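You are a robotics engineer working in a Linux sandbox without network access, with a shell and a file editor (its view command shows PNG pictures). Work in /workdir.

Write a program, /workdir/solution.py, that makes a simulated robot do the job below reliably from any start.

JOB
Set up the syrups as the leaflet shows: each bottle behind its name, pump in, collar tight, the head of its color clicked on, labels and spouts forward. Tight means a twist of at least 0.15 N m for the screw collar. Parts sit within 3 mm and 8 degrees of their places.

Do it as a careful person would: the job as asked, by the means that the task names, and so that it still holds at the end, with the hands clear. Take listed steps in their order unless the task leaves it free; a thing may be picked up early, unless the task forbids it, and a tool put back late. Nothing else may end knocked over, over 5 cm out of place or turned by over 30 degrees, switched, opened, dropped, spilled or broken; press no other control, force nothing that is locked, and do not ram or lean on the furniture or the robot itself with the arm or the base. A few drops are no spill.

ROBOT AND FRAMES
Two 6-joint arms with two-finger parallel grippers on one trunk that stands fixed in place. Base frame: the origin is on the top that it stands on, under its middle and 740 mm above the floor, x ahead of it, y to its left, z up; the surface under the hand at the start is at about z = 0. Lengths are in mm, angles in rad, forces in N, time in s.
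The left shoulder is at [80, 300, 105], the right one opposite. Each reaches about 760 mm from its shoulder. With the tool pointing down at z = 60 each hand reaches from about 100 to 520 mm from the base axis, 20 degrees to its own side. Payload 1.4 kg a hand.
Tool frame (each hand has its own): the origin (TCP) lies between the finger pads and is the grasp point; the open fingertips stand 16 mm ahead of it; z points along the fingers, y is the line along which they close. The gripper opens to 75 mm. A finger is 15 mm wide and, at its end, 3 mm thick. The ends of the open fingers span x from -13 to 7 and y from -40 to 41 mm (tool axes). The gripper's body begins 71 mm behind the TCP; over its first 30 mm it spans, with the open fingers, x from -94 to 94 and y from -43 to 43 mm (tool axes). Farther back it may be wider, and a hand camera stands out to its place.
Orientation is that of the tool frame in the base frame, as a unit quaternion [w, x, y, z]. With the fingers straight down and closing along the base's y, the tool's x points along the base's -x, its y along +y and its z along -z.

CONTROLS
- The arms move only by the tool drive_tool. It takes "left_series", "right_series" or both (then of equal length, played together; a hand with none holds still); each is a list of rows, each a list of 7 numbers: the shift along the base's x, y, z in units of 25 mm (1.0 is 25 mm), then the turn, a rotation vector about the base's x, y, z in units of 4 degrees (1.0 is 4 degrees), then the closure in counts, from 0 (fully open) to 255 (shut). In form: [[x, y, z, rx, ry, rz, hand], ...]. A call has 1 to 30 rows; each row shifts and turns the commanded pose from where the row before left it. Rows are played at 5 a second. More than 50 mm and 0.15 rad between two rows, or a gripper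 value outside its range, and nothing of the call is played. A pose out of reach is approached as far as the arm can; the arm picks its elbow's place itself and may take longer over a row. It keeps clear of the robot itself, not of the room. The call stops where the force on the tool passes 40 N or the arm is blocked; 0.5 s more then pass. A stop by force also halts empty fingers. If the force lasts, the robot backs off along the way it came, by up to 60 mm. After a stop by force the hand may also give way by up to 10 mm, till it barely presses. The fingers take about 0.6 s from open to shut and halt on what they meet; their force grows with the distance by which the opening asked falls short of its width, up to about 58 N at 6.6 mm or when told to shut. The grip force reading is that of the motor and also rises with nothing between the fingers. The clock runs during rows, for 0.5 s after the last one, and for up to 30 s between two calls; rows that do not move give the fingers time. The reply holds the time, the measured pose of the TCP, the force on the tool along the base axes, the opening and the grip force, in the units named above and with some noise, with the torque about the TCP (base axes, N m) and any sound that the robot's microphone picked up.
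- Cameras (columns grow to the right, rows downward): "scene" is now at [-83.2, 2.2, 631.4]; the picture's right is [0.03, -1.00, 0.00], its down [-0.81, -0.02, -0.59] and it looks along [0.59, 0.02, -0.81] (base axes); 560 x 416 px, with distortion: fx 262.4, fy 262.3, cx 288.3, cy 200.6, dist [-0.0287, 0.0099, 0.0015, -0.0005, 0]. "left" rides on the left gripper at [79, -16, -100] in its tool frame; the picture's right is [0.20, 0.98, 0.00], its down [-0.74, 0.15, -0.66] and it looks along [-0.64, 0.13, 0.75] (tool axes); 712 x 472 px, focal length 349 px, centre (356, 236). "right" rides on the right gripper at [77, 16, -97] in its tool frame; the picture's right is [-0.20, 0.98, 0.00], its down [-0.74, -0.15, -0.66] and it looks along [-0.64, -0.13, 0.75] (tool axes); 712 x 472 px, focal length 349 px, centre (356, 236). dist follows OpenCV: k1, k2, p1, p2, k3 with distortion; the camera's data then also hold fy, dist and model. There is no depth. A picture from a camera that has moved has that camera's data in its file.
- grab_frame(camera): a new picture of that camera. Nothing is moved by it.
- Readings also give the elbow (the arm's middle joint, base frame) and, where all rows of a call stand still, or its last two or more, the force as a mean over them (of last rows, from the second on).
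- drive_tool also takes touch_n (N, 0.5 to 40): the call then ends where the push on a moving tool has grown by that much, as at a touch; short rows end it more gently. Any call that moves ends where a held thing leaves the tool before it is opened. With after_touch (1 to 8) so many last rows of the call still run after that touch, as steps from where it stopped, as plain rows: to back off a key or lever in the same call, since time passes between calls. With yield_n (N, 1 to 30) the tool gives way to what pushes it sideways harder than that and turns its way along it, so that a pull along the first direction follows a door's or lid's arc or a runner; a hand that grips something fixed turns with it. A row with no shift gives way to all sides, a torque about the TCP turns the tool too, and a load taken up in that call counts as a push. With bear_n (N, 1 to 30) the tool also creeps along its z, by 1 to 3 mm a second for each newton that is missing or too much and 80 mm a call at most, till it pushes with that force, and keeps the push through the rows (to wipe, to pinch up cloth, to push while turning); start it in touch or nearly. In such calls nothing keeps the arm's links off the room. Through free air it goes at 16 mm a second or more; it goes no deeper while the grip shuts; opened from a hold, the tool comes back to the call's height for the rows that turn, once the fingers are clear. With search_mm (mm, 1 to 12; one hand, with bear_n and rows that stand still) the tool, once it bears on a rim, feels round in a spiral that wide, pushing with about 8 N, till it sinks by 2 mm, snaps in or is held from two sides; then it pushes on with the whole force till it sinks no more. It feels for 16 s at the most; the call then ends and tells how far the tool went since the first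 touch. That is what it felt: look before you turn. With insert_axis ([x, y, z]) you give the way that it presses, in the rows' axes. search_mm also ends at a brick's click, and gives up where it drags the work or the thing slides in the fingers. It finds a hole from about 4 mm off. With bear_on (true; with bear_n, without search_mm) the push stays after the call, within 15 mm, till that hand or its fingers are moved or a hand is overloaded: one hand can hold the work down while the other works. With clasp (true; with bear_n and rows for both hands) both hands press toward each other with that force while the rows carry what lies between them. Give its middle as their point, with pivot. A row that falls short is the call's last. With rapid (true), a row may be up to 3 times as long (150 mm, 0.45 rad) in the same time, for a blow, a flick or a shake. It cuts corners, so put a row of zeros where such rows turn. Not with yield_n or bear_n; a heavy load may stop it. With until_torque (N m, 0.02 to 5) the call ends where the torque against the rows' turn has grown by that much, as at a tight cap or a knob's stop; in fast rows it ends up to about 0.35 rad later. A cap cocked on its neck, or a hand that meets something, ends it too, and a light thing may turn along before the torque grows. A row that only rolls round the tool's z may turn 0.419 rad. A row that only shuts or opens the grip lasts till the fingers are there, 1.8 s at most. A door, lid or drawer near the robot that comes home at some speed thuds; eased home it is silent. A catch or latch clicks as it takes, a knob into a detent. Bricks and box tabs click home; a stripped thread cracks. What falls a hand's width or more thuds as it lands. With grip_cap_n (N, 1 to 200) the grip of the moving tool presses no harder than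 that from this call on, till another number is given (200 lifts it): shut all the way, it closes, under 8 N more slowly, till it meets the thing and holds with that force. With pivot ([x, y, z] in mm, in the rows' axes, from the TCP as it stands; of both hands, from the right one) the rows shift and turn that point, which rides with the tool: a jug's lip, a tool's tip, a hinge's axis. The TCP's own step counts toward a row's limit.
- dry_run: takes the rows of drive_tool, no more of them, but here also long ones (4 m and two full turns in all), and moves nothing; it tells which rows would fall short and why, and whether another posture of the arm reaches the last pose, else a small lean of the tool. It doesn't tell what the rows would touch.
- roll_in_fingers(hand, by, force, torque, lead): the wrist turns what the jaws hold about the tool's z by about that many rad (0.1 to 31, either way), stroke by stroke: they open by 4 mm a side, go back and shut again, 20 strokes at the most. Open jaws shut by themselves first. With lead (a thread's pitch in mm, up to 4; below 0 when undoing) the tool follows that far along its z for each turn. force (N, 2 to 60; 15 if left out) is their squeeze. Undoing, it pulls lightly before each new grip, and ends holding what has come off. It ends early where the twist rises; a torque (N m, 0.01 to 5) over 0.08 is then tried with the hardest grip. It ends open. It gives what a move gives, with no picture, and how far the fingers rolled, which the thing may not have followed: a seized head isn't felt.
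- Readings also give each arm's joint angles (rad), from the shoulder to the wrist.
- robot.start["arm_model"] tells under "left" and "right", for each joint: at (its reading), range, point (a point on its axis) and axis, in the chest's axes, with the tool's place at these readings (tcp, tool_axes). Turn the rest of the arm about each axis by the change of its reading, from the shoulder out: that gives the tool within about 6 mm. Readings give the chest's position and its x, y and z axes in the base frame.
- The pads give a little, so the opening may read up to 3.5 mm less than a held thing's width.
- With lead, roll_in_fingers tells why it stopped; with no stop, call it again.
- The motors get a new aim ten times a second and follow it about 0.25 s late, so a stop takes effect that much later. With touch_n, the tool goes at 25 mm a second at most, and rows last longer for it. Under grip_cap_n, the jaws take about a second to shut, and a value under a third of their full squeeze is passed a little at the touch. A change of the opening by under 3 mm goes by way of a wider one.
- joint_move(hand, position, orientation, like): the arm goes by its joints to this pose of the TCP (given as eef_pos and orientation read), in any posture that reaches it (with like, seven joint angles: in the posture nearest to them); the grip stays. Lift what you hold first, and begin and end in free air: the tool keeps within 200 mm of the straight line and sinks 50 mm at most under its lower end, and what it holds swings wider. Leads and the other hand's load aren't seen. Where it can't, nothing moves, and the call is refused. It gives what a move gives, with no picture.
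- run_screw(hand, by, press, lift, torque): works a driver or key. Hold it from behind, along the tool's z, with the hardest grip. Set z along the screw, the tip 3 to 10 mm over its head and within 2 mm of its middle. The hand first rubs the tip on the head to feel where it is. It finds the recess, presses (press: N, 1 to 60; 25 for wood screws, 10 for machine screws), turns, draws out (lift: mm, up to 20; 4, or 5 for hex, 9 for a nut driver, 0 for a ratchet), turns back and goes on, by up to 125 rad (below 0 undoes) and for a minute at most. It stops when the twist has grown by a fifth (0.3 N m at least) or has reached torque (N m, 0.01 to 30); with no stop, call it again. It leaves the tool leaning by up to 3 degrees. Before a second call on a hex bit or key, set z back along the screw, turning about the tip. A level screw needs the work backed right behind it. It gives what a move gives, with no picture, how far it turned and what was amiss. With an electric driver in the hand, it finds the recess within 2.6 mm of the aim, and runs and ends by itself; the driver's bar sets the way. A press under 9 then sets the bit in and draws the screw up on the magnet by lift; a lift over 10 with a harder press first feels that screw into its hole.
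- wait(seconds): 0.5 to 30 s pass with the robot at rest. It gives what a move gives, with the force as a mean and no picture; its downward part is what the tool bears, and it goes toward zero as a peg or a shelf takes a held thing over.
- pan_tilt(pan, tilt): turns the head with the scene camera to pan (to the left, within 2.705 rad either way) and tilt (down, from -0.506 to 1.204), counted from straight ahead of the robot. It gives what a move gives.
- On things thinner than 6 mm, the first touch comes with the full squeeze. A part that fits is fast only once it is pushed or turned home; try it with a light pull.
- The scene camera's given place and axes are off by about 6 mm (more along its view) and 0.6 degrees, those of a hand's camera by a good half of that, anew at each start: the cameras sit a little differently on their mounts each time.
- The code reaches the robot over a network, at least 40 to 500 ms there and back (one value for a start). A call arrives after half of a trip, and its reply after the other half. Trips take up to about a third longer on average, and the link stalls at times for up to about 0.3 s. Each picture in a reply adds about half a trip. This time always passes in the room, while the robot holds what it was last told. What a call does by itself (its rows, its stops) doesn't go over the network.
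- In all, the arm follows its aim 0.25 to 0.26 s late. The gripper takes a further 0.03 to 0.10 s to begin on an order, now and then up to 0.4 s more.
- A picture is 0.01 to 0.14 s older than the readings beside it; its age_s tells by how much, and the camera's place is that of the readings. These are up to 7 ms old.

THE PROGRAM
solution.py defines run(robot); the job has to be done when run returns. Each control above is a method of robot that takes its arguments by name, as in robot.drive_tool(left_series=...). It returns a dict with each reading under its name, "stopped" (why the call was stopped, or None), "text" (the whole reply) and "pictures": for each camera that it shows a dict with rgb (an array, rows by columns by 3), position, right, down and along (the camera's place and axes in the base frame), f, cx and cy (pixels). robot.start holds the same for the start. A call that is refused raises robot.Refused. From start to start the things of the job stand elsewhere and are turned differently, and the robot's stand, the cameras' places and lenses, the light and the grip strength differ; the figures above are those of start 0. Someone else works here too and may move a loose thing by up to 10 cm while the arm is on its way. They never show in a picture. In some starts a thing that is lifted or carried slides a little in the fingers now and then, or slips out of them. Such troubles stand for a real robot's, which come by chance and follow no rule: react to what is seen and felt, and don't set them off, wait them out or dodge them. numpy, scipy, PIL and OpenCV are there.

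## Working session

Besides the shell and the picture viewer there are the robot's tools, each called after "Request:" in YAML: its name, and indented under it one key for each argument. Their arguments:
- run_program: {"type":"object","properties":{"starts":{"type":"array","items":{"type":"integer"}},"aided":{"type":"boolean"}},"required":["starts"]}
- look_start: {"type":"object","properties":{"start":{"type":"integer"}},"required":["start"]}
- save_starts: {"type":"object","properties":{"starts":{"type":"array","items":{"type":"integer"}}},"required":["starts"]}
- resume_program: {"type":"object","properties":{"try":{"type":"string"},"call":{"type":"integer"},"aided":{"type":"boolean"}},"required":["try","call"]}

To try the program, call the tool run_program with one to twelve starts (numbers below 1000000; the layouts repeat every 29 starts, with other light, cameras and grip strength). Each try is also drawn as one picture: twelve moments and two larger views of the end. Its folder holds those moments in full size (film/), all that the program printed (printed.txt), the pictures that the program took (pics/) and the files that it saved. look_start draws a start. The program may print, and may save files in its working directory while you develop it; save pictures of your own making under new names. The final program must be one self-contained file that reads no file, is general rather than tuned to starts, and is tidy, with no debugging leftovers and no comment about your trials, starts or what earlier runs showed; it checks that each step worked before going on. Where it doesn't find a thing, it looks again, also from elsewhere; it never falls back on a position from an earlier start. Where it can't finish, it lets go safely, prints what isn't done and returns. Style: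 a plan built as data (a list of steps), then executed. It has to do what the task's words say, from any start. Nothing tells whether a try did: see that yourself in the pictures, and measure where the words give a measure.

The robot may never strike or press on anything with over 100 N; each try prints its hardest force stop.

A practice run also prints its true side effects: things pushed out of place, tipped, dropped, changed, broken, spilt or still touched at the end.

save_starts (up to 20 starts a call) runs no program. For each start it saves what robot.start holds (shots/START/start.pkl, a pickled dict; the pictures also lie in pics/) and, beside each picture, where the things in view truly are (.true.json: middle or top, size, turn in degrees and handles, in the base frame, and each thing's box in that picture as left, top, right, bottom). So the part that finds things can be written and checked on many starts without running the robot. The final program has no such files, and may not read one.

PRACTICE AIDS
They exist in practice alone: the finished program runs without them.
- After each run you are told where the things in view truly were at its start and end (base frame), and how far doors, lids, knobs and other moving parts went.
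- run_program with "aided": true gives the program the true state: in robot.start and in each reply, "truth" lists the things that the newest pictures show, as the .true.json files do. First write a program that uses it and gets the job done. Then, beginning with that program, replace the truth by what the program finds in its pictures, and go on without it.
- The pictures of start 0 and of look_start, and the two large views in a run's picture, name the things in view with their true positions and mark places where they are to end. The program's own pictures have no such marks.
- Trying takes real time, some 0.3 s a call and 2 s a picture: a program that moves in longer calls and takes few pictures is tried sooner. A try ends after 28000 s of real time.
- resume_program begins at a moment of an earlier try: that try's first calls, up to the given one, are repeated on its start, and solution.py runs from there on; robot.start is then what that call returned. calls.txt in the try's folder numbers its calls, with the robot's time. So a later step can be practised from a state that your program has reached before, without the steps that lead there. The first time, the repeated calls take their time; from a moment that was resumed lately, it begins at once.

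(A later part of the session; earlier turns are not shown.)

```bash
cd /workdir && wc -l src/*.py && cat src/10_base.py src/45_space.py
```

```text
   208 src/10_base.py
   275 src/20_view.py
   123 src/30_shapes.py
   234 src/40_calib.py
   221 src/45_space.py
   155 src/50_arm.py
   187 src/55_things.py
   346 src/60_world.py
   449 src/70_handling.py
   300 src/80_job.py
  2498 total
import itertools
import re
from copy import copy
from dataclasses import dataclass, field
from functools import partial
from types import SimpleNamespace

import cv2
import numpy as np
from scipy.spatial.distance import cdist
from scipy.spatial.transform import Rotation

DEG = np.pi / 180
UP = np.array([0.0, 0.0, 1.0])


class Failure(Exception):
    """A step could not be done as planned."""


class Missing(Failure):
    """A thing does not show where it should be."""

    def __init__(self, thing):
        super().__init__(f"the {thing} is not where it should be")
        self.thing = thing


def attempt(action, *arguments):
    """Gives the trouble that an action ended in, or None."""
    try:
        action(*arguments)
    except (Failure, ArithmeticError, AttributeError, LookupError, TypeError, ValueError, cv2.error) as trouble:
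        return trouble
    return None


# ---------------------------------------------------------------- geometry

def rot_x(a):
    c, s = np.cos(a), np.sin(a)
    return np.array([[1, 0, 0], [0, c, -s], [0, s, c]])


def rot_y(a):
    c, s = np.cos(a), np.sin(a)
    return np.array([[c, 0, s], [0, 1, 0], [-s, 0, c]])


def rot_z(a):
    c, s = np.cos(a), np.sin(a)
    return np.array([[c, -s, 0], [s, c, 0], [0, 0, 1]])


def turn_matrix(vector):
    return cv2.Rodrigues(np.asarray(vector, float))[0]


def turn_vector(matrix):
    return Rotation.from_matrix(matrix).as_rotvec()


def vec(*numbers):
    return np.array(numbers, float)


def norm(v):
    return np.sqrt(np.einsum("...i,...i", v, v))


def unit(v):
    return v / np.maximum(norm(v), 1e-9)[..., None]


def wrap(angle):
    return (angle + np.pi) % (2 * np.pi) - np.pi


def bearing(v):
    return np.arctan2(v[1], v[0])


def toward(angle):
    return vec(np.cos(angle), np.sin(angle), 0)


def ramp(x, zero, one):
    return np.clip((x - zero) / (one - zero), 0, 1)


@dataclass(frozen=True)
class Pose:
    """A rigid placement: origin p and axes R (as columns)."""
    p: np.ndarray
    R: np.ndarray = field(default_factory=lambda: np.eye(3))

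    def __matmul__(self, other):
        return Pose(self.p + self.R @ other.p, self.R @ other.R)

    def __call__(self, points):
        return np.asarray(points, float) @ self.R.T + self.p

    def inverse(self):
        return Pose(-self.R.T @ self.p, self.R.T)

    def shifted(self, by):
        return Pose(self.p + by, self.R)

    def nudged(self, x):
        """Shifted by x[:3] and turned about its own origin by x[3:], in the outer axes."""
        return Pose(self.p + x[:3], turn_matrix(x[3:6]) @ self.R)

    def swung(self, angle, about):
        """Turned about the upright line through a point."""
        return Pose(about + rot_z(angle) @ (self.p - about), rot_z(angle) @ self.R)

    def gap_to(self, other):
        return np.concatenate([other.p - self.p, turn_vector(other.R @ self.R.T)])

    @property
    def yaw(self):
        return bearing(self.R[:, 0])

    @property
    def lean(self):
        return np.arccos(np.clip(self.R[2, 2], -1, 1))


def standing(x, y, z=0.0, yaw=0.0):
    return Pose(vec(x, y, z), rot_z(yaw))


def tool_pose(point, heading, tilt):
    """The fingers lean by tilt from straight down toward heading and close on a level line."""
    return Pose(np.asarray(point, float), rot_z(heading) @ rot_y(np.pi - tilt))


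def backed(tool, distance):
    return tool.shifted(-distance * tool.R[:, 2])


# -------------------------------------------------------------- kinematics

UPPER_ARM, FOREARM, FOREARM_RISE, WRIST = 264.0, 245.0, 60.0, 74.0
SHOULDER_REACH = 20.0
TCP_FROM_WRIST = vec(44.0, 0, 166.3)
JOINT_LOW = vec(-2.58, -1.536, 0.035, -1.536, -1.43, -2.059)
JOINT_HIGH = vec(2.58, 2.059, 3.054, 1.536, 1.43, 2.059)    # the fifth stops short of the wrist's singularity
LINK_MASSES = (1.47, 0.98, 0.47, 0.4, 0.7)
SAG_PER_NM = vec(0, 0.03, 0.09, 0.22, 0.45, 0.2) * DEG
STIFFNESS = vec(270, 270, 270, 20, 20, 12) * 1e3    # N mm a radian
JOINT_PLAY = vec(0, 0, 0, 0.05, 0.1, 0) * DEG


def chain(base, q):
    """The tool's pose, a point on each joint's axis, and these axes."""
    a = rot_z(q[0])
    b = a @ rot_y(q[1])
    c = b @ rot_y(q[2])
    d = c @ rot_y(q[3])
    e = d @ rot_x(q[4]) @ rot_z(q[5])
    shoulder = base + SHOULDER_REACH * a[:, 0]
    elbow = shoulder + UPPER_ARM * b[:, 2]
    wrist = elbow + FOREARM * c[:, 2] - FOREARM_RISE * c[:, 0]
    hand = wrist + WRIST * d[:, 2]
    points = np.array([base, shoulder, elbow, wrist, hand, hand])
    axes = np.array([UP, a[:, 1], a[:, 1], a[:, 1], d[:, 0], e[:, 2]])
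    return Pose(hand + e @ TCP_FROM_WRIST, e), points, axes


def solve_joints(base, pose):
    """The joint angles, elbow up, that give a tool pose; None beyond the arm's length."""
    hand = pose.p - pose.R @ TCP_FROM_WRIST - base
    swing = bearing(hand)
    m = rot_z(-swing) @ pose.R
    pitch = (np.arctan2(m[0, 2], m[2, 2]) + 0.5) % (2 * np.pi) - 0.5
    out = np.hypot(hand[0], hand[1]) - SHOULDER_REACH - WRIST * np.sin(pitch)
    high = hand[2] - WRIST * np.cos(pitch)
    fore = np.hypot(FOREARM, FOREARM_RISE)
    cosine = (out ** 2 + high ** 2 - UPPER_ARM ** 2 - fore ** 2) / (2 * UPPER_ARM * fore)
    if abs(cosine) > 0.999:
        return None
    bend = np.arccos(cosine)
    shoulder = np.arctan2(out, high) - np.arctan2(fore * np.sin(bend), UPPER_ARM + fore * cosine)
    elbow = bend + np.arctan2(FOREARM_RISE, FOREARM)
    return vec(swing, shoulder, elbow, pitch - shoulder - elbow,
               -np.arcsin(np.clip(m[1, 2], -1, 1)), np.arctan2(m[1, 0], m[1, 1]))


def sag(base, q, load):
    """How far each joint gives under the arm's weight and a load (kg) in the fingers."""
    tool, points, axes = chain(base, q)
    centres = np.vstack([(points[1:4] + points[2:5]) / 2, points[4],
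                         points[4] + tool.R @ vec(15, 0, 75), tool.p])
    weights = 9.81e-3 * vec(*LINK_MASSES, load)
    borne = np.triu(np.ones((6, 6)), -1) * weights
    lever = borne @ centres - borne.sum(1)[:, None] * points
    torque = lever[:, 0] * axes[:, 1] - lever[:, 1] * axes[:, 0]
    return SAG_PER_NM * torque + JOINT_PLAY * np.tanh(torque / 0.1)


def joint_room(q):
    """The angle left to the nearest end of a joint's range, the stretched elbow counted as one."""
    if q is None:
        return -1.0
    return min((q - JOINT_LOW).min(), (JOINT_HIGH - q).min(), 0.5 * (q[2] - 0.36))


# ------------------------------------------------------------------ solids

@dataclass(frozen=True)
class Block:
    """A prism about its middle: half its sizes, and the radius of its upright edges."""
    pose: Pose
    half: np.ndarray
    rounding: float = 0.0

    def placed(self, pose):
        return Block(pose @ self.pose, self.half, self.rounding)


def box(x, y, z):
    low, high = np.array([x, y, z], float).T
    return Block(Pose((low + high) / 2), (high - low) / 2)


def drum(radius, low, high, x=0.0, y=0.0):
    return Block(Pose(vec(x, y, (low + high) / 2)), vec(radius, radius, (high - low) / 2), radius)


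def outline_spheres(blocks):
    """Small spheres (x, y, z, radius) spread over the blocks' sides."""
    ring = np.array([toward(a) for a in np.arange(6) * np.pi / 3])
    points = np.vstack([block.pose(ring * block.half + z * UP) for block in blocks
                        for z in np.linspace(-1, 1, int(block.half[2] / 11) + 2) * block.half[2]])
    return np.column_stack([points, np.full(len(points), 2.0)])


class Solids:
    """Blocks and spheres, packed for many questions at once."""

    def __init__(self, blocks, spheres=()):
        self.middles = np.array([b.pose.p for b in blocks], np.float32)
        self.axes = np.array([b.pose.R.T for b in blocks], np.float32)
        self.halves = np.array([b.half for b in blocks], np.float32).T[..., None]
        self.roundings = np.array([b.rounding for b in blocks], np.float32)[:, None]
        self.spheres = np.reshape(spheres, (-1, 4))

    def _local(self, points):
        """The points in each block's frame, by axis, block and point."""
        return np.moveaxis(self.axes @ (np.asarray(points, np.float32).T - self.middles[..., None]), 1, 0)

    def distance(self, points):
        """From each point to the nearest solid; below zero inside."""
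        x, y, z = abs(self._local(points)) - self.halves

        def outside(a, b):
            return np.sqrt(np.maximum(a, 0) ** 2 + np.maximum(b, 0) ** 2) + np.minimum(np.maximum(a, b), 0)

        nearest = outside(outside(x + self.roundings, y + self.roundings) - self.roundings, z).min(0)
        return np.minimum(nearest, sphere_distance(points, self.spheres))

    def hide(self, view, points):
        """Which points lie in a block or behind a block or an arm, as a view shows them."""
        eye = view.camera.p
        start = self._local(eye[None])
        ray = self._local(points) - start
        ray[abs(ray) < 1e-4] = 1e-4
        middle, half = -start / ray, self.halves / abs(ray)
        enter, leave = np.maximum((middle - half).max(0), 0), np.minimum((middle + half).min(0), 1)
        closest = np.clip(-(start[:2] * ray[:2]).sum(0) / (ray[:2] ** 2).sum(0), enter, leave)
        in_drum = ((start[:2] + closest * ray[:2]) ** 2).sum(0) < self.roundings ** 2
        hidden = ((enter < leave) & (in_drum | (self.roundings == 0))).any(0)
        ray, centres = points - eye, view.arms[:, :3] - eye
        along, lengths = centres @ ray.T, norm(ray) ** 2
        closest = np.clip(along / lengths, 0, 1)
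        apart = norm(centres)[:, None] ** 2 - 2 * closest * along + closest ** 2 * lengths
        return hidden | (apart < (view.arms[:, 3:] + 2) ** 2).any(0)


def sphere_distance(points, spheres):
    if not len(spheres):
        return np.full(len(points), 1e3)
    return (cdist(points, spheres[:, :3]) - spheres[:, 3]).min(1)


# Spheres (x, y, z, radius) in the tool frame; a finger's y counts from its inner face.
FINGER_SPHERES = np.array([
    (3, 1.5, 13, 3), (-4, 1.5, 13, 3), (2, 2, 4, 4), (-9, 2, 4, 4),
    (1, 3, -6, 5), (-9, 3, -6, 5), (-19, 2, -6, 5), (-1, 5, -18, 7), (-14, 4, -18, 7), (-28, 3, -18, 7),
    (-3, 9, -33, 10), (-20, 7, -33, 10), (-38, 5, -33, 10),
    (-6, 13, -52, 14), (-30, 12, -52, 14), (-55, 10, -52, 14), (-74, 10, -63, 13)])
PALM_SPHERES = np.array([(x, y, -74, 16) for x in (-7, -31, -55, -79) for y in (-35, -12, 12, 35)]
                        + [(-44, 0, z, 35) for z in (-105, -135, -170)]
                        + [(0, 0, -122, 15), (28, 0, -119, 15), (56, 0, -114, 19)], float)
FINGERTIPS = 8          # the first spheres of a body, which may come close to the table
UPPER_ARM_SPHERES = 5   # its last ones


def body_spheres(model, q, opening):
    """The true pose of the tool, and spheres that hold the whole arm."""
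    tool, (_, shoulder, elbow, wrist, hand, _), axes = chain(np.zeros(3), q + model.errors[:6])
    finger = FINGER_SPHERES + (0, opening / 2, 0, 0)
    on_tool = np.vstack([np.stack([finger, finger * (1, -1, 1, 1)], 1).reshape(-1, 4), PALM_SPHERES,
                         np.r_[model.mount()((0, 0, -12)), 22]])
    rise = elbow + FOREARM_RISE * unit(np.cross(wrist - elbow, axes[2]))
    links = ([(hand - 52 * axes[4], 40), (wrist, 46), ((wrist + hand) / 2 - 38 * axes[4], 42)]
             + [(wrist + t * (rise - wrist), 38 + 8 * t) for t in (0.2, 0.4, 0.6, 0.8, 0.95)] + [(elbow, 62)]
             + [(shoulder + t * (elbow - shoulder), 42) for t in (0, 0.2, 0.4, 0.6, 0.8)])
    foot = model.foot()
    centres = foot(np.vstack([tool(on_tool[:, :3]), [centre for centre, _ in links]]))
    return foot @ tool, np.column_stack([centres, np.r_[on_tool[:, 3], [r for _, r in links]]])


HAND_SPHERES = 2 * len(FINGER_SPHERES) + len(PALM_SPHERES) + 1
JOINT_TRAVEL = vec(420, 420, 380, 240, 190, 110)    # about how far a joint moves the hand, mm a radian
FLIGHT_MARGIN = 20.0


def joint_distance(q, other):
    return norm((q - other) * JOINT_TRAVEL)


def leaned_to_reach(model, pose, room=4 * DEG):
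    """The pose with its fingers leaned away from the shoulder just enough to be in reach."""
    axis = unit(np.cross(pose.p - model.base, UP))
    for lean in np.arange(0, 75, 4) * DEG:
        leaned = pose.nudged(np.r_[0, 0, 0, lean * axis])
        if joint_room(model.motors_for(leaned)) > room:
            return leaned
    return None


class Space:
    """The room that an arm has among solids. load: the blocks it holds, in its tool frame."""

    def __init__(self, model, solids, opening, load=(), most_lean=np.pi):
        self.model, self.solids, self.opening = model, solids, opening
        self.load = outline_spheres(load) if load else np.zeros((0, 4))
        self.load_up = load[0].pose.R[:, 2] if load else UP
        self.most_lean = most_lean
        # The farther a part lies from the fingers, the less well its place is known.
        self.berths = np.repeat([0, 3, 8, 0, 6], [2 * len(FINGER_SPHERES), len(PALM_SPHERES), 1, len(self.load), 11])

    def gaps(self, q):
        """The clearance of each sphere of the arm and its load."""
        tool, spheres = body_spheres(self.model, q, self.opening)
        upper_arm = spheres[-UPPER_ARM_SPHERES:]
        spheres = np.vstack([spheres[:HAND_SPHERES], np.c_[tool(self.load[:, :3]), self.load[:, 3]],
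                             spheres[HAND_SPHERES:-UPPER_ARM_SPHERES], upper_arm[3:]])
        gaps = self.solids.distance(spheres[:, :3]) - self.berths
        gaps[FINGERTIPS:] = np.minimum(gaps, spheres[:, 2])[FINGERTIPS:]
        carried = HAND_SPHERES + len(self.load)
        gaps[:carried] = np.minimum(gaps[:carried], sphere_distance(spheres[:carried, :3], upper_arm))
        upset = (tool.R @ self.load_up)[2] < np.cos(self.most_lean) - 1e-6
        return gaps - spheres[:, 3] - 1e3 * upset

    def strain(self, poses, least_gap=0.0, least_room=3.5 * DEG):
        """A cost that grows as poses near a solid or a joint's end; infinite where they meet one."""
        room, gaps = np.pi, 1e3
        for pose in poses:
            q = self.model.motors_for(pose)
            room = min(room, joint_room(q))
            if room < least_room:
                return np.inf
            gaps = np.minimum(gaps, self.gaps(q))
            if gaps.min() < least_gap:
                return np.inf
        return np.sqrt(np.exp(-gaps / 4).sum()) + 2 * np.exp(-room / (5 * DEG))

    def _waypoint(self, start, goal, near, random):
        """A posture to try for a route: round a given one, or above and behind the straight way."""
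        size, local = random.choice([0.3, 0.6, 1.2]), random.random() < 0.5
        if local and self.most_lean == np.pi:
            q = near + size * random.normal(0, 110, 6) / JOINT_TRAVEL
            return q if joint_room(q) > 0 else None
        share = np.clip(random.uniform(-0.3, 1.3), 0, 1)
        pose = self.model.tool(near if local else start + share * (goal - start))
        back = unit((self.model.base - pose.p) * (1, 1, 0)) * random.uniform(-20, 150)
        shift = back + np.r_[random.normal(0, 45, 2), random.uniform(-30, 190)]
        pose = leaned_to_reach(self.model, pose.nudged(size * np.r_[shift, 0, 0, random.normal(0, 0.4)]), 2 * DEG)
        return None if pose is None else self.model.motors_for(pose)

    def route(self, start, goal, effort):
        """Closely spaced joint angles from start to goal that keep clear of everything; or None.

        A tree of free paths grows from each end until the two meet, effort times at the most."""
        ends = [(q, self.gaps(q) - 1.5) for q in (start, goal)]

        def advance(a, b):
            """The points of a straight way up to the first hindrance, and whether there was none."""
            points, done, slack, length = [], 0.0, 0.0, joint_distance(a, b)
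            while done < length:
                done = min(done + 14 + 0.6 * slack, length)
                q = a + (b - a) * done / length
                needed = np.min([gaps + 0.006 * margin * joint_distance(q, end) for end, gaps in ends], 0)
                slack = (self.gaps(q) - np.minimum(needed, margin)).min()
                if slack < 0:
                    return points, False
                points.append(q)
            return points, True

        def grow(tree, target):
            path = tree[joint_distance(np.array([path[-1] for path in tree]), target).argmin()]
            points, arrived = advance(path[-1], target)
            tree += [path + points[:count] for count in range(len(points), 0, -2)]
            return path + points, arrived

        random, trees = np.random.default_rng(0), ([[start]], [[goal]])
        for count in range(effort):
            margin, side = np.interp(count, (150, 600), (FLIGHT_MARGIN, 9)), count % 2
            near = trees[side][random.integers(len(trees[side]))][-1]
            target = self._waypoint(start, goal, near, random) if count else start
            if target is not None:
                mine = grow(trees[side], target)[0]
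                theirs, met = grow(trees[1 - side], mine[-1])
                if met:
                    break
        else:
            return None
        path = (mine + theirs[::-1])[::1 - 2 * side]
        for _ in range(40 * bool(count)):
            first, last = np.sort(random.integers(len(path), size=2))
            points, arrived = advance(path[first], path[last])
            if arrived:
                path[first + 1:last + 1] = points
        return np.vstack([np.linspace(a, b, int(joint_distance(a, b) / 14) + 2)[1:] for a, b in zip(path, path[1:])])
```

```bash
cd /workdir && cat src/50_arm.py
```

```text
# ------------------------------------------------------------------ motion

FULL_OPENING = 75.0
ROW_UNITS = vec(25, 25, 25, 4 * DEG, 4 * DEG, 4 * DEG)
ROW_TURN = 0.125
BLOCKED_LAG = 12.0
STICTION = vec(0.08, 0.05, 0.08, 0.4, 0.4, 0.4) * DEG   # how far a moving joint trails its order


def paced(path, step):
    """Rows along a path of close poses, at most step mm apart, that start and stop gently."""
    gaps = np.array([a.gap_to(b) for a, b in zip(path, path[1:])])
    turn = ROW_TURN * np.minimum(np.divide(step, 12), 1)
    marks = np.cumsum(np.r_[0, np.maximum(norm(gaps[:, :3]) / step, norm(gaps[:, 3:]) / turn) + 1e-6])
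    count = int(np.ceil(marks[-1] + min(2.0, 2 * marks[-1])))
    speeds = np.minimum(np.minimum(np.arange(1, count + 1), np.arange(count, 0, -1)), 3)
    places = np.interp(np.cumsum(speeds) / speeds.sum() * marks[-1], marks, np.arange(len(path)))
    whole = np.minimum(places.astype(int), len(gaps) - 1)
    return [path[k].nudged(gaps[k] * (t - k)) for k, t in zip(whole, places)]


class Link:
    """The robot with its latest readings."""

    def __init__(self, robot):
        self.robot, self.reading = robot, robot.start
        self.snaps = 0

    def call(self, control, **arguments):
        try:
            reply = getattr(self.robot, control)(**arguments)
        except self.robot.Refused as refusal:
            raise Failure(f"{control} was refused: {refusal}") from refusal
        if "clock" in reply:
            self.reading = reply
        self.snaps += bool(re.search(r"heard:.*(snap|click)", reply["text"]))
        return reply


class Arm:
    """Moves one hand by its true pose, as the arm's model gives it."""

    def __init__(self, link, hand):
        self.link, self.hand = link, hand
        self.side = 1 if hand == "left" else -1
        self.model = ArmModel(link.reading, hand)
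        self.closure = 0
        self.take_reading_as_order()

    def take_reading_as_order(self):
        self.order, self.aimed, self.drag = read_pose(self.link.reading, self.hand), self.q, np.zeros(6)

    def trim_order(self):
        """The rows are relative, so their sum drifts; in free air the reading tells where it has got to."""
        gap = chain(self.model.base, self.aimed)[0].gap_to(read_pose(self.link.reading, self.hand))
        self.order = self.order.nudged(0.25 * gap)

    def read(self, name):
        return np.array(self.link.reading[f"{self.hand}_{name}"])

    @property
    def opening(self):
        return float(self.read("gripper_width"))

    @property
    def q(self):
        return solve_joints(self.model.base, read_pose(self.link.reading, self.hand))

    @property
    def pose(self):
        return self.model.tool(self.q)

    @property
    def aim(self):
        return self.model.tool(self.aimed)

    def spheres(self, pose=None, opening=None):
        q = self.q if pose is None else self.model.motors_for(pose)
        if q is None:
            raise Failure(f"a pose is out of the {self.hand} arm's reach")
        return body_spheres(self.model, q, opening or self.opening)[1]

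    def give(self):
        """The shift and turn of the aim that make the blocked hand press down by one newton more."""
        tool, points, axes = chain(self.model.base, self.q)
        slopes = np.hstack([np.cross(axes, tool.p - points), axes])
        return -(slopes[:, 2] / STIFFNESS) @ slopes

    def _rows(self, q):
        self.drag = np.clip(self.drag + (q - self.aimed) / (0.15 * DEG), -1, 1)
        before, self.aimed = self.order, q
        self.order = chain(self.model.base, q + self.drag * STICTION)[0]
        gap = before.gap_to(self.order)
        count = int(max(norm(gap[:3]) / 48, norm(gap[3:]) / 0.145)) + 1
        return [(gap / count / ROW_UNITS).tolist() + [self.closure]] * count

    def play(self, poses, **options):
        """Send poses as rows; a stop of any kind ends the motion."""
        angles = [self.model.motors_for(pose) for pose in poses]
        if min(map(joint_room, angles)) < min(0, joint_room(self.aimed) - 0.005):
            raise Failure(f"a pose is out of the {self.hand} arm's reach")
        rows = [row for q in angles for row in self._rows(q)]
        try:
            for first in range(0, len(rows), 30):
                reply = self.link.call("drive_tool", **{self.hand + "_series": rows[first:first + 30]}, **options)
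                shortfalls = re.findall(r"short by ([\d.]+) mm and ([\d.]+) rad", reply["text"])
                if reply["stopped"] or any(float(mm) > 15 or float(rad) > 0.2 for mm, rad in shortfalls):
                    raise Failure(f"the {self.hand} arm stopped: {reply['stopped'] or 'out of reach'}")
        except Failure:
            self.take_reading_as_order()
            raise

    def follow(self, path, step=30, rest=1):
        rows = paced([self.aim] + path, step)
        self.play(rows + rows[-1:] * rest)

    def line(self, goal, step=15, rest=1):
        self.follow([goal], step, rest)

    def shift(self, by, step=15, rest=1):
        self.line(self.aim.shifted(by), step, rest)

    def settle(self, goal, tolerance=0.7, point=np.zeros(3), step=15, tries=7, height_tolerance=2.0):
        """Steer by the readings until a point of the tool frame is where the goal puts it."""
        for attempt in range(tries):
            gap = self.pose.gap_to(goal)
            miss = goal(point) - self.pose(point)
            straight = norm(gap[3:]) < 1.2 * DEG
            if norm(miss[:2]) < tolerance and abs(miss[2]) < height_tolerance and straight:
                break
            if norm(self.aim.p - self.pose.p) > BLOCKED_LAG + 20 * self.model.load:
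                raise Failure(f"something holds the {self.hand} hand back")
            if attempt and straight:
                gap = np.r_[miss * (1, 1, abs(miss[2]) > height_tolerance / 2), 0, 0, 0]
            self.line(self.aim.nudged(gap * (0.65 if norm(miss) < 4 else 1)), step)

    def set_opening(self, width):
        """Takes effect with the next rows. Gives whether that is a change."""
        before, self.closure = self.closure, int(np.clip(255 * (1 - width / FULL_OPENING), 0, 255))
        return self.closure != before

    def open(self, width=FULL_OPENING):
        if self.set_opening(width):
            self.play([self.aim] * 2)

    def shut(self, force):
        self.set_opening(0)
        self.play([self.aim] * 3, grip_cap_n=force)
        return self.opening

    def look(self):
        picture = self.link.call("grab_frame", camera=self.hand)["pictures"][self.hand]
        return self.model.view(picture, self.opening)
```

```bash
cd /workdir && cat src/60_world.py
```

```text
# ------------------------------------------------------------------- world

SAFE_HEIGHT = 235.0
UNSEEN = [box((100, 900), (-900, 900), (0, 180)), box((480, 900), (-900, 900), (0, 280))]
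THINGS_IN_ALL = 19
# Poses of the left hand above everything, mirrored for the right one:
# bearing and distance from the arm's base, tilt, and heading counted from that bearing.
REST = (65, 230, 0, 0)
SURVEY = ((40, 390, 0, -85), (55, 220, 0, -105), (30, 170, 0, 0), (5, 200, 0, 80), (-50, 230, 0, 105),
          (-52, 400, 0, 75), (-48, 400, 28, 30), (-40, 420, 58, 10), (-62, 380, 0, -75),
          (-15, 340, 0, -90), (0, 340, 48, -20), (-60, 330, 62, 45), (-50, 150, 0, -10), (-10, 160, 0, -10))
# For the search: the grid's step, and the yaws to try in degrees.
SEARCHES = {"bottle": (7, [0]), "collar": (6, [0]), "head": (6, [0]), "rack": (10, range(-24, 25, 4)),
            "stand": (10, range(-50, 51, 5)), "leaflet": (12, range(-18, 19, 3))}


def outline_of(thing):
    """A thing's shape; of a bottle or a head, just the part that looks the same from all sides."""
    plain = {"bottle": sleeve_shape, "head": head_body_shape}
    return plain[thing.kind](thing.flavour) if thing.kind in plain else thing.shape


class World:
    """The arms and what is known of the things round them."""

    def __init__(self, robot):
        self.link = Link(robot)
        self.arms = [Arm(self.link, hand) for hand in ("left", "right")]
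        self.things = []
        self.fixed = [drum(50, 0, 80), drum(35, 80, 300, -30)]
        for arm in self.arms:
            x, y, _ = arm.model.base
            self.fixed += [box((x - 40, x + 40), (y - 103, y + 103), (0, 6)), drum(55, 0, 130, x, y),
                           box((-900, 900), sorted((700 * arm.side, 900 * arm.side)), (0, 900))]
        self.unseen = UNSEEN
        self.head_camera_error = Pose(np.zeros(3))
        self.open_views = {}

    def other(self, arm):
        return self.arms[arm is self.arms[0]]

    def every(self, kind):
        return [thing for thing in self.things if thing.kind == kind]

    def the(self, kind, flavour=""):
        for thing in self.every(kind):
            if thing.flavour == flavour:
                return thing
        raise Failure(f"the {flavour} {kind} was not found".replace("  ", " "))

    def part_of(self, host, kind=None):
        return next((t for t in self.things if t.host is host and kind in (None, t.kind)), None)

    def with_riders(self, thing):
        return [thing] + [t for t in self.things if t.rides_on(thing)]

    def solids(self, without=(), more=(), spheres=()):
        blocks = [block for thing in self.things if thing not in without for block in thing.blocks()]
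        return Solids(self.fixed + self.unseen + blocks + list(more), spheres)

    def space(self, arm, alone=False):
        """The room for an arm as it is now, with what it holds."""
        held = self.part_of(arm)
        solids = self.solids([held], spheres=() if alone else self.other(arm).spheres())
        if held is None:
            return Space(arm.model, solids, arm.opening)
        most_lean = held.pose.lean + 8 * DEG if held.kind == "bottle" else np.pi
        return Space(arm.model, solids, arm.opening, held.blocks(held.local), most_lean)

    # ---- moving about

    def fly(self, arm, pose, effort=2500):
        """Take a hand to a pose, the slower the closer it passes things. Gives whether there was a way."""
        space, goal = self.space(arm), arm.model.motors_for(pose)
        if joint_room(goal) < 0:
            return False
        if joint_distance(goal, arm.aimed) < 1:
            return True
        route = space.route(arm.aimed, goal, effort)
        if route is None:
            return False
        steps = np.clip([8 + 0.7 * space.gaps(q).min() for q in route], 8, 26 if self.part_of(arm) else 38)
        arm.follow([arm.model.tool(q) for q in route], steps, 2)
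        if not arm.model.load:
            arm.trim_order()
        return True

    def travel(self, arm, pose, may_send_away=True):
        """Take a hand to a pose, sending the other one off if need be."""
        if may_send_away:
            self.make_room(arm, [pose], 8)
            if self.fly(arm, pose):
                return
            self.park(self.other(arm), False)
        if not self.fly(arm, pose):
            raise Failure(f"the {arm.hand} arm has no free way")

    def make_room(self, arm, poses, margin=25):
        other = self.other(arm)
        spheres = np.vstack([arm.spheres(pose) for pose in poses])
        if (sphere_distance(spheres[:, :3], other.spheres()) - spheres[:, 3]).min() < margin:
            self.park(other, False)

    def park(self, arm, may_send_away=True):
        self.travel(arm, self.high_pose(arm, *REST), may_send_away)

    @staticmethod
    def high_pose(arm, angle, distance, tilt, heading):
        point = arm.model.base * (1, 1, 0) + distance * toward(arm.side * angle * DEG) + SAFE_HEIGHT * UP
        return leaned_to_reach(arm.model, tool_pose(point, arm.side * (angle + heading) * DEG, tilt * DEG))

    # ---- looking

    def look(self, arm):
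        view = arm.look()
        view.arms = np.vstack([self.other(arm).spheres(), arm.spheres()[-UPPER_ARM_SPHERES:]])
        return view

    def overview(self):
        picture = self.link.call("grab_frame", camera="scene")["pictures"]["scene"]
        view = View(picture, self.head_camera_error @ read_camera(picture))
        view.arms = np.vstack([arm.spheres() for arm in self.arms])
        return view

    def aim_camera(self, arm, marks, subjects, liked, keep_off=()):
        """Take a hand to where its camera has some marks in plain sight.

        liked: the headings to look along; keep_off: spheres where the other arm will be."""
        if self.part_of(arm):
            return False
        template, mount = self.open_views[arm], arm.model.mount()
        keep_off = np.vstack([np.reshape(keep_off, (-1, 4)), self.other(arm).spheres()])
        space = Space(arm.model, self.solids(spheres=keep_off), FULL_OPENING)
        screens, middle = self.solids(subjects), marks.mean(0)
        poses = [arm.aim]
        for heading, tilt, distance, drop in itertools.product(
                range(-130, 131, 13), range(5, 96, 15), (190, 240, 310), (0, 30)):
            tool = tool_pose(middle, heading * DEG, tilt * DEG)
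            poses.append(tool.shifted(-tool.R @ (mount.p + distance * unit(vec(drop - 10, 0, 0) - mount.p))))
        options = []
        for pose in poses:
            q, camera = arm.model.motors_for(pose), pose @ mount
            if joint_room(q) > 3 * DEG:
                framed = template.shows(template.project(marks, camera))
                off = abs(wrap(bearing(middle - camera.p) - np.array(liked))).min()
                way = joint_distance(q, arm.aimed)
                cost = 1.5 * off ** 2 + norm(middle - camera.p) / 250 + way / 3000 + 0.1 * (way > 1)
                options.append((cost + 4 * (1 - framed.mean()), framed, pose))
        best = []
        for cost, framed, pose in sorted(options, key=lambda option: option[0]):
            if len(best) == 6 and cost >= best[-1][0]:
                break
            hidden = screens.hide(SimpleNamespace(camera=pose @ mount, arms=keep_off), marks)
            cost += 4 * (framed & hidden).mean() + 2 * space.strain([pose], 10)
            if cost < np.inf and (framed & ~hidden).mean() > 0.3:
                best = sorted(best + [(cost, pose)], key=lambda option: option[0])[:6]
        arm.open()
        return any(self.fly(arm, pose, 200) for _, pose in best[:1] + best[2::3])

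    # ---- knowing where things are

    def survey(self):
        """Look at the whole table with both hands, calibrate them, and find everything."""
        for arm in self.arms:
            pose = arm.pose
            arm.follow([leaned_to_reach(arm.model, pose.shifted(z * UP))
                        for z in np.linspace(0, SAFE_HEIGHT - pose.p[2], 5)[1:]], 25)
        self.link.call("pan_tilt", pan=0.0, tilt=0.95)
        views = self.tour()
        if attempt(self.find_all, views) or len(self.things) < THINGS_IN_ALL:
            self.things, self.unseen = [], UNSEEN
            self.find_all(views + self.tour(aside=11))
        back = max(thing.pose.p[0] + (200 if thing.kind == "leaflet" else 60) for thing in self.things)
        self.unseen = [box((back, 1200), (-900, 900), (0, 900))]
        if not self.every("leaflet"):
            self.unseen.append(box((110, 600), (-300, 300), (0, 280)).placed(self.the("rack").pose))
        view, origin = self.overview(), Pose(np.zeros(3))
        fit = fit_shape(joined_shape(self.things, origin), origin, (12, 12, 12, 1, 1, 1), [view],
                        (14, 12, 9, 6, 4, 3, 2), Solids(self.fixed).hide, Pose(view.camera.p))
        self.head_camera_error = fit.pose.inverse()

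    def tour(self, aside=0):
        """Views from all round, taken by the empty hands so many degrees aside from the usual stops."""
        views, arms = [], [arm for arm in self.arms if not self.part_of(arm)]
        for arm in arms[1:]:
            self.park(arm)
        for arm in arms:
            for angle, *stop in SURVEY:
                pose = self.high_pose(arm, angle + aside, *stop)
                if pose and self.fly(arm, pose, 600):
                    arm.open()
                    views.append(self.look(arm))
                    self.open_views[arm] = views[-1]
            self.park(arm, False)
        return views

    def find_all(self, views):
        def add(kind, shape, flavour="", count=1, rise=0.0):
            for pose in self.places_of(Thing(kind, shape, flavour), views, rise=rise)[:count]:
                self.things.append(Thing(kind, shape, flavour))
                self.things[-1].pose = pose

        calibration, self.unseen = Calibration([arm.model for arm in self.arms], views), []
        for name in FLAVOURS:
            add("bottle", bottle_shape(name), name, rise=10)
        add("rack", rack_shape(["colour"] * 4), rise=10)
        if not self.every("rack"):
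            self.unseen = UNSEEN
        rack = self.the("rack")
        rack.names = tag_names(rack.pose, views)
        rack.shape = rack_shape(rack.names)
        calibration.anchor(self.things)
        add("leaflet", leaflet_shape)
        add("stand", stand_shape)
        add("collar", collar_shape, count=4)
        for name in FLAVOURS:
            add("head", head_shape(name), name)
        for thing in self.things:
            self.find_front(thing, views)
        calibration.anchor(self.things)
        for stand, hole in itertools.product(self.every("stand"), range(4)):
            self.things.append(Thing("pump", pump_shape))
            self.things[-1].site = hole_site(stand, hole)

    def places_of(self, thing, views, within=None, rise=0.0, least=SURE):
        """Where a thing may stand, the likeliest place first; within so many mm of where it was."""
        step, yaws = SEARCHES[thing.kind]
        region = (thing.pose.p[:2] - within, thing.pose.p[:2] + within) if within else (TABLE_LOW, TABLE_HIGH)
        found = search(outline_of(thing), views, self.solids(self.with_riders(thing)),
                       thing.pose.yaw + np.array(yaws) * DEG, step, *region, rise)
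        return [pose for score, pose in found if score > least]

    def find_front(self, thing, views):
        """Find which way a head's spout or a bottle's label points. Gives the doubt left."""
        solids, doubt = self.solids([thing]), 0.0
        if thing.kind == "head":
            guess = standing(*thing.pose.p, spout_yaw(thing, views, solids))
            yaw = fit_shape(thing.shape, guess, (1, 1, 1, 0, 0, 5), nearest_views(views, thing.shape, guess, 5),
                            (5, 3, 2), solids.hide).pose.yaw - thing.pose.yaw
        elif thing.kind == "bottle":
            yaw, doubt = label_yaw(thing, views, solids)
            yaw -= thing.pose.yaw
        else:
            return doubt
        thing.pose = thing.pose.swung(yaw, thing.pose.p)
        return doubt

    def sighted(self, things, views, spread=(3, 3, 1, 0, 0, 2), reaches=(9, 6, 4, 3, 2)):
        """The pose of the first of some things that sit together, as views show it; or None."""
        first, solids = things[0], self.solids(things)
        shape = joined_shape(things, first.pose)
        spread = (*spread[:5], spread[5] * first.has_corners)
        pose = fit_shape(shape, first.pose, spread, views, reaches, solids.hide).pose
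        return pose if presence(shape, pose, views, solids)[0] > 0.25 else None

    def take_stock(self, view):
        """Look for whatever is no longer where it should show in a view. Gives what has moved."""
        moved = []
        for thing in [t for t in self.things if t.host is None and t.kind in SEARCHES]:
            solids = self.solids([thing])
            score, seen = presence(thing.shape, thing.pose, [view], solids)
            if seen < 0.4 or score > 0.45 or view.tool and norm(thing.pose.p - view.camera.p) > 450:
                continue
            nearby = fit_shape(thing.shape, thing.pose, (3, 3, 2, 0, 0, 0), [view], (5, 3, 2), solids.hide).pose
            if norm(nearby.p - thing.pose.p) < 7:
                score = max(score, presence(thing.shape, nearby, [view], solids)[0])
            places = self.places_of(thing, [view], 125, least=max(0.42, score + 0.2)) if score < 0.4 else []
            if places and norm(places[0].p - thing.pose.p) > 7:
                print(f"The {thing} has been moved.")
                thing.pose = places[0]
                moved.append(thing)
        return moved

    def follow_nudges(self, views):
        """Notice if the rack or the stand has been shifted a little, with all that is in it."""
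        for base in self.every("rack") + self.every("stand"):
            group = self.with_riders(base)
            shape, solids = joined_shape(group, base.pose), self.solids(group)
            near = nearest_views(views, shape, base.pose, 4)
            score, seen = presence(shape, base.pose, near, solids)
            if seen > 0.45:
                pose = fit_shape(shape, base.pose, (8, 8, 0, 0, 0, 2), near, (9, 7, 5, 4, 3, 2), solids.hide).pose
                shift = norm(pose.p - base.pose.p) + 80 * abs(wrap(pose.yaw - base.pose.yaw))
                if shift > 4.5 and presence(shape, pose, near, solids)[0] > max(0.28, score + 0.03):
                    print(f"The {base} has shifted.")
                    base.pose = pose

    def review(self):
        view = self.overview()
        moved = self.take_stock(view)
        self.follow_nudges([view])
        return moved

    def seats_for(self, thing):
        """The free sites in other things that can take a thing."""
        racked = [bottle for bottle in self.every("bottle") if bottle.host in self.every("rack")]
        sites = []
        if thing.kind == "bottle":
            sites = [cup_site(rack, slot) for rack in self.every("rack") for slot in range(4)]
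        elif thing.kind == "pump":
            sites = [hole_site(stand, hole) for stand in self.every("stand") for hole in range(4)]
            sites += [seat_site(bottle, "pump") for bottle in racked]
        elif thing.kind in ("collar", "head"):
            sites = [seat_site(bottle, thing.kind) for bottle in racked if self.part_of(bottle, "pump")]
        others = [other.pose.p for other in self.every(thing.kind) if other is not thing]
        return [site for site in sites if all(norm(site.pose.p - other) > 20 for other in others)]

    def likeliest_site(self, thing, views, within):
        """Where a thing shows best, on the table or in another thing; or None."""
        solids, options = self.solids(self.with_riders(thing)), []
        for pose in self.places_of(thing, views, within) if thing.kind in SEARCHES else ():
            options.append((presence(outline_of(thing), pose, views, solids)[0], Site(None, pose)))
        for site in self.seats_for(thing):
            screens = self.solids(self.with_riders(site.host) + [thing])
            near = nearest_views(views, thing.shape, site.pose, 4)
            if near and norm((site.pose.p - thing.pose.p)[:2]) < 60:
                pose = fit_shape(outline_of(thing), site.pose, (2, 2, 3, 0, 0, 0), near, (7, 5, 3, 2), screens.hide).pose
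                score = presence(outline_of(thing), pose, near, screens)[0] + 0.08
                options.append((score, thing.site if norm(site.pose.p - thing.pose.p) < 8 and thing.host else site))
        score, site = max(options, key=lambda option: option[0], default=(0, None))
        return site if score > SURE else None

    def look_round(self, thing):
        """Views of where a thing was and of the table round it."""
        foot = thing.pose.p * (1, 1, 0)
        marks = foot + np.array([80 * toward(a) + 20 * UP for a in range(6)] + [(0, 0, z) for z in (20, 100, 180)])
        views = [self.overview()]
        for arm in self.arms:
            self.aim_camera(arm, marks, [thing], [bearing(foot - arm.model.base)])
        return views + [self.look(arm) for arm in self.arms] + [self.overview()]

    def hunt(self, thing):
        """Find a thing again that is not where it was, looking from ever more places."""
        views = []
        for look, within in ((partial(self.look_round, thing), 160), (self.tour, None)):
            views += look()
            self.follow_nudges(views)
            site = self.likeliest_site(thing, views, within)
            if site:
                thing.site = site
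                self.find_front(thing, views)
                return
        self.things = [t for t in self.things if t not in self.with_riders(thing)]
        raise Failure(f"the {thing} is nowhere to be seen")
```

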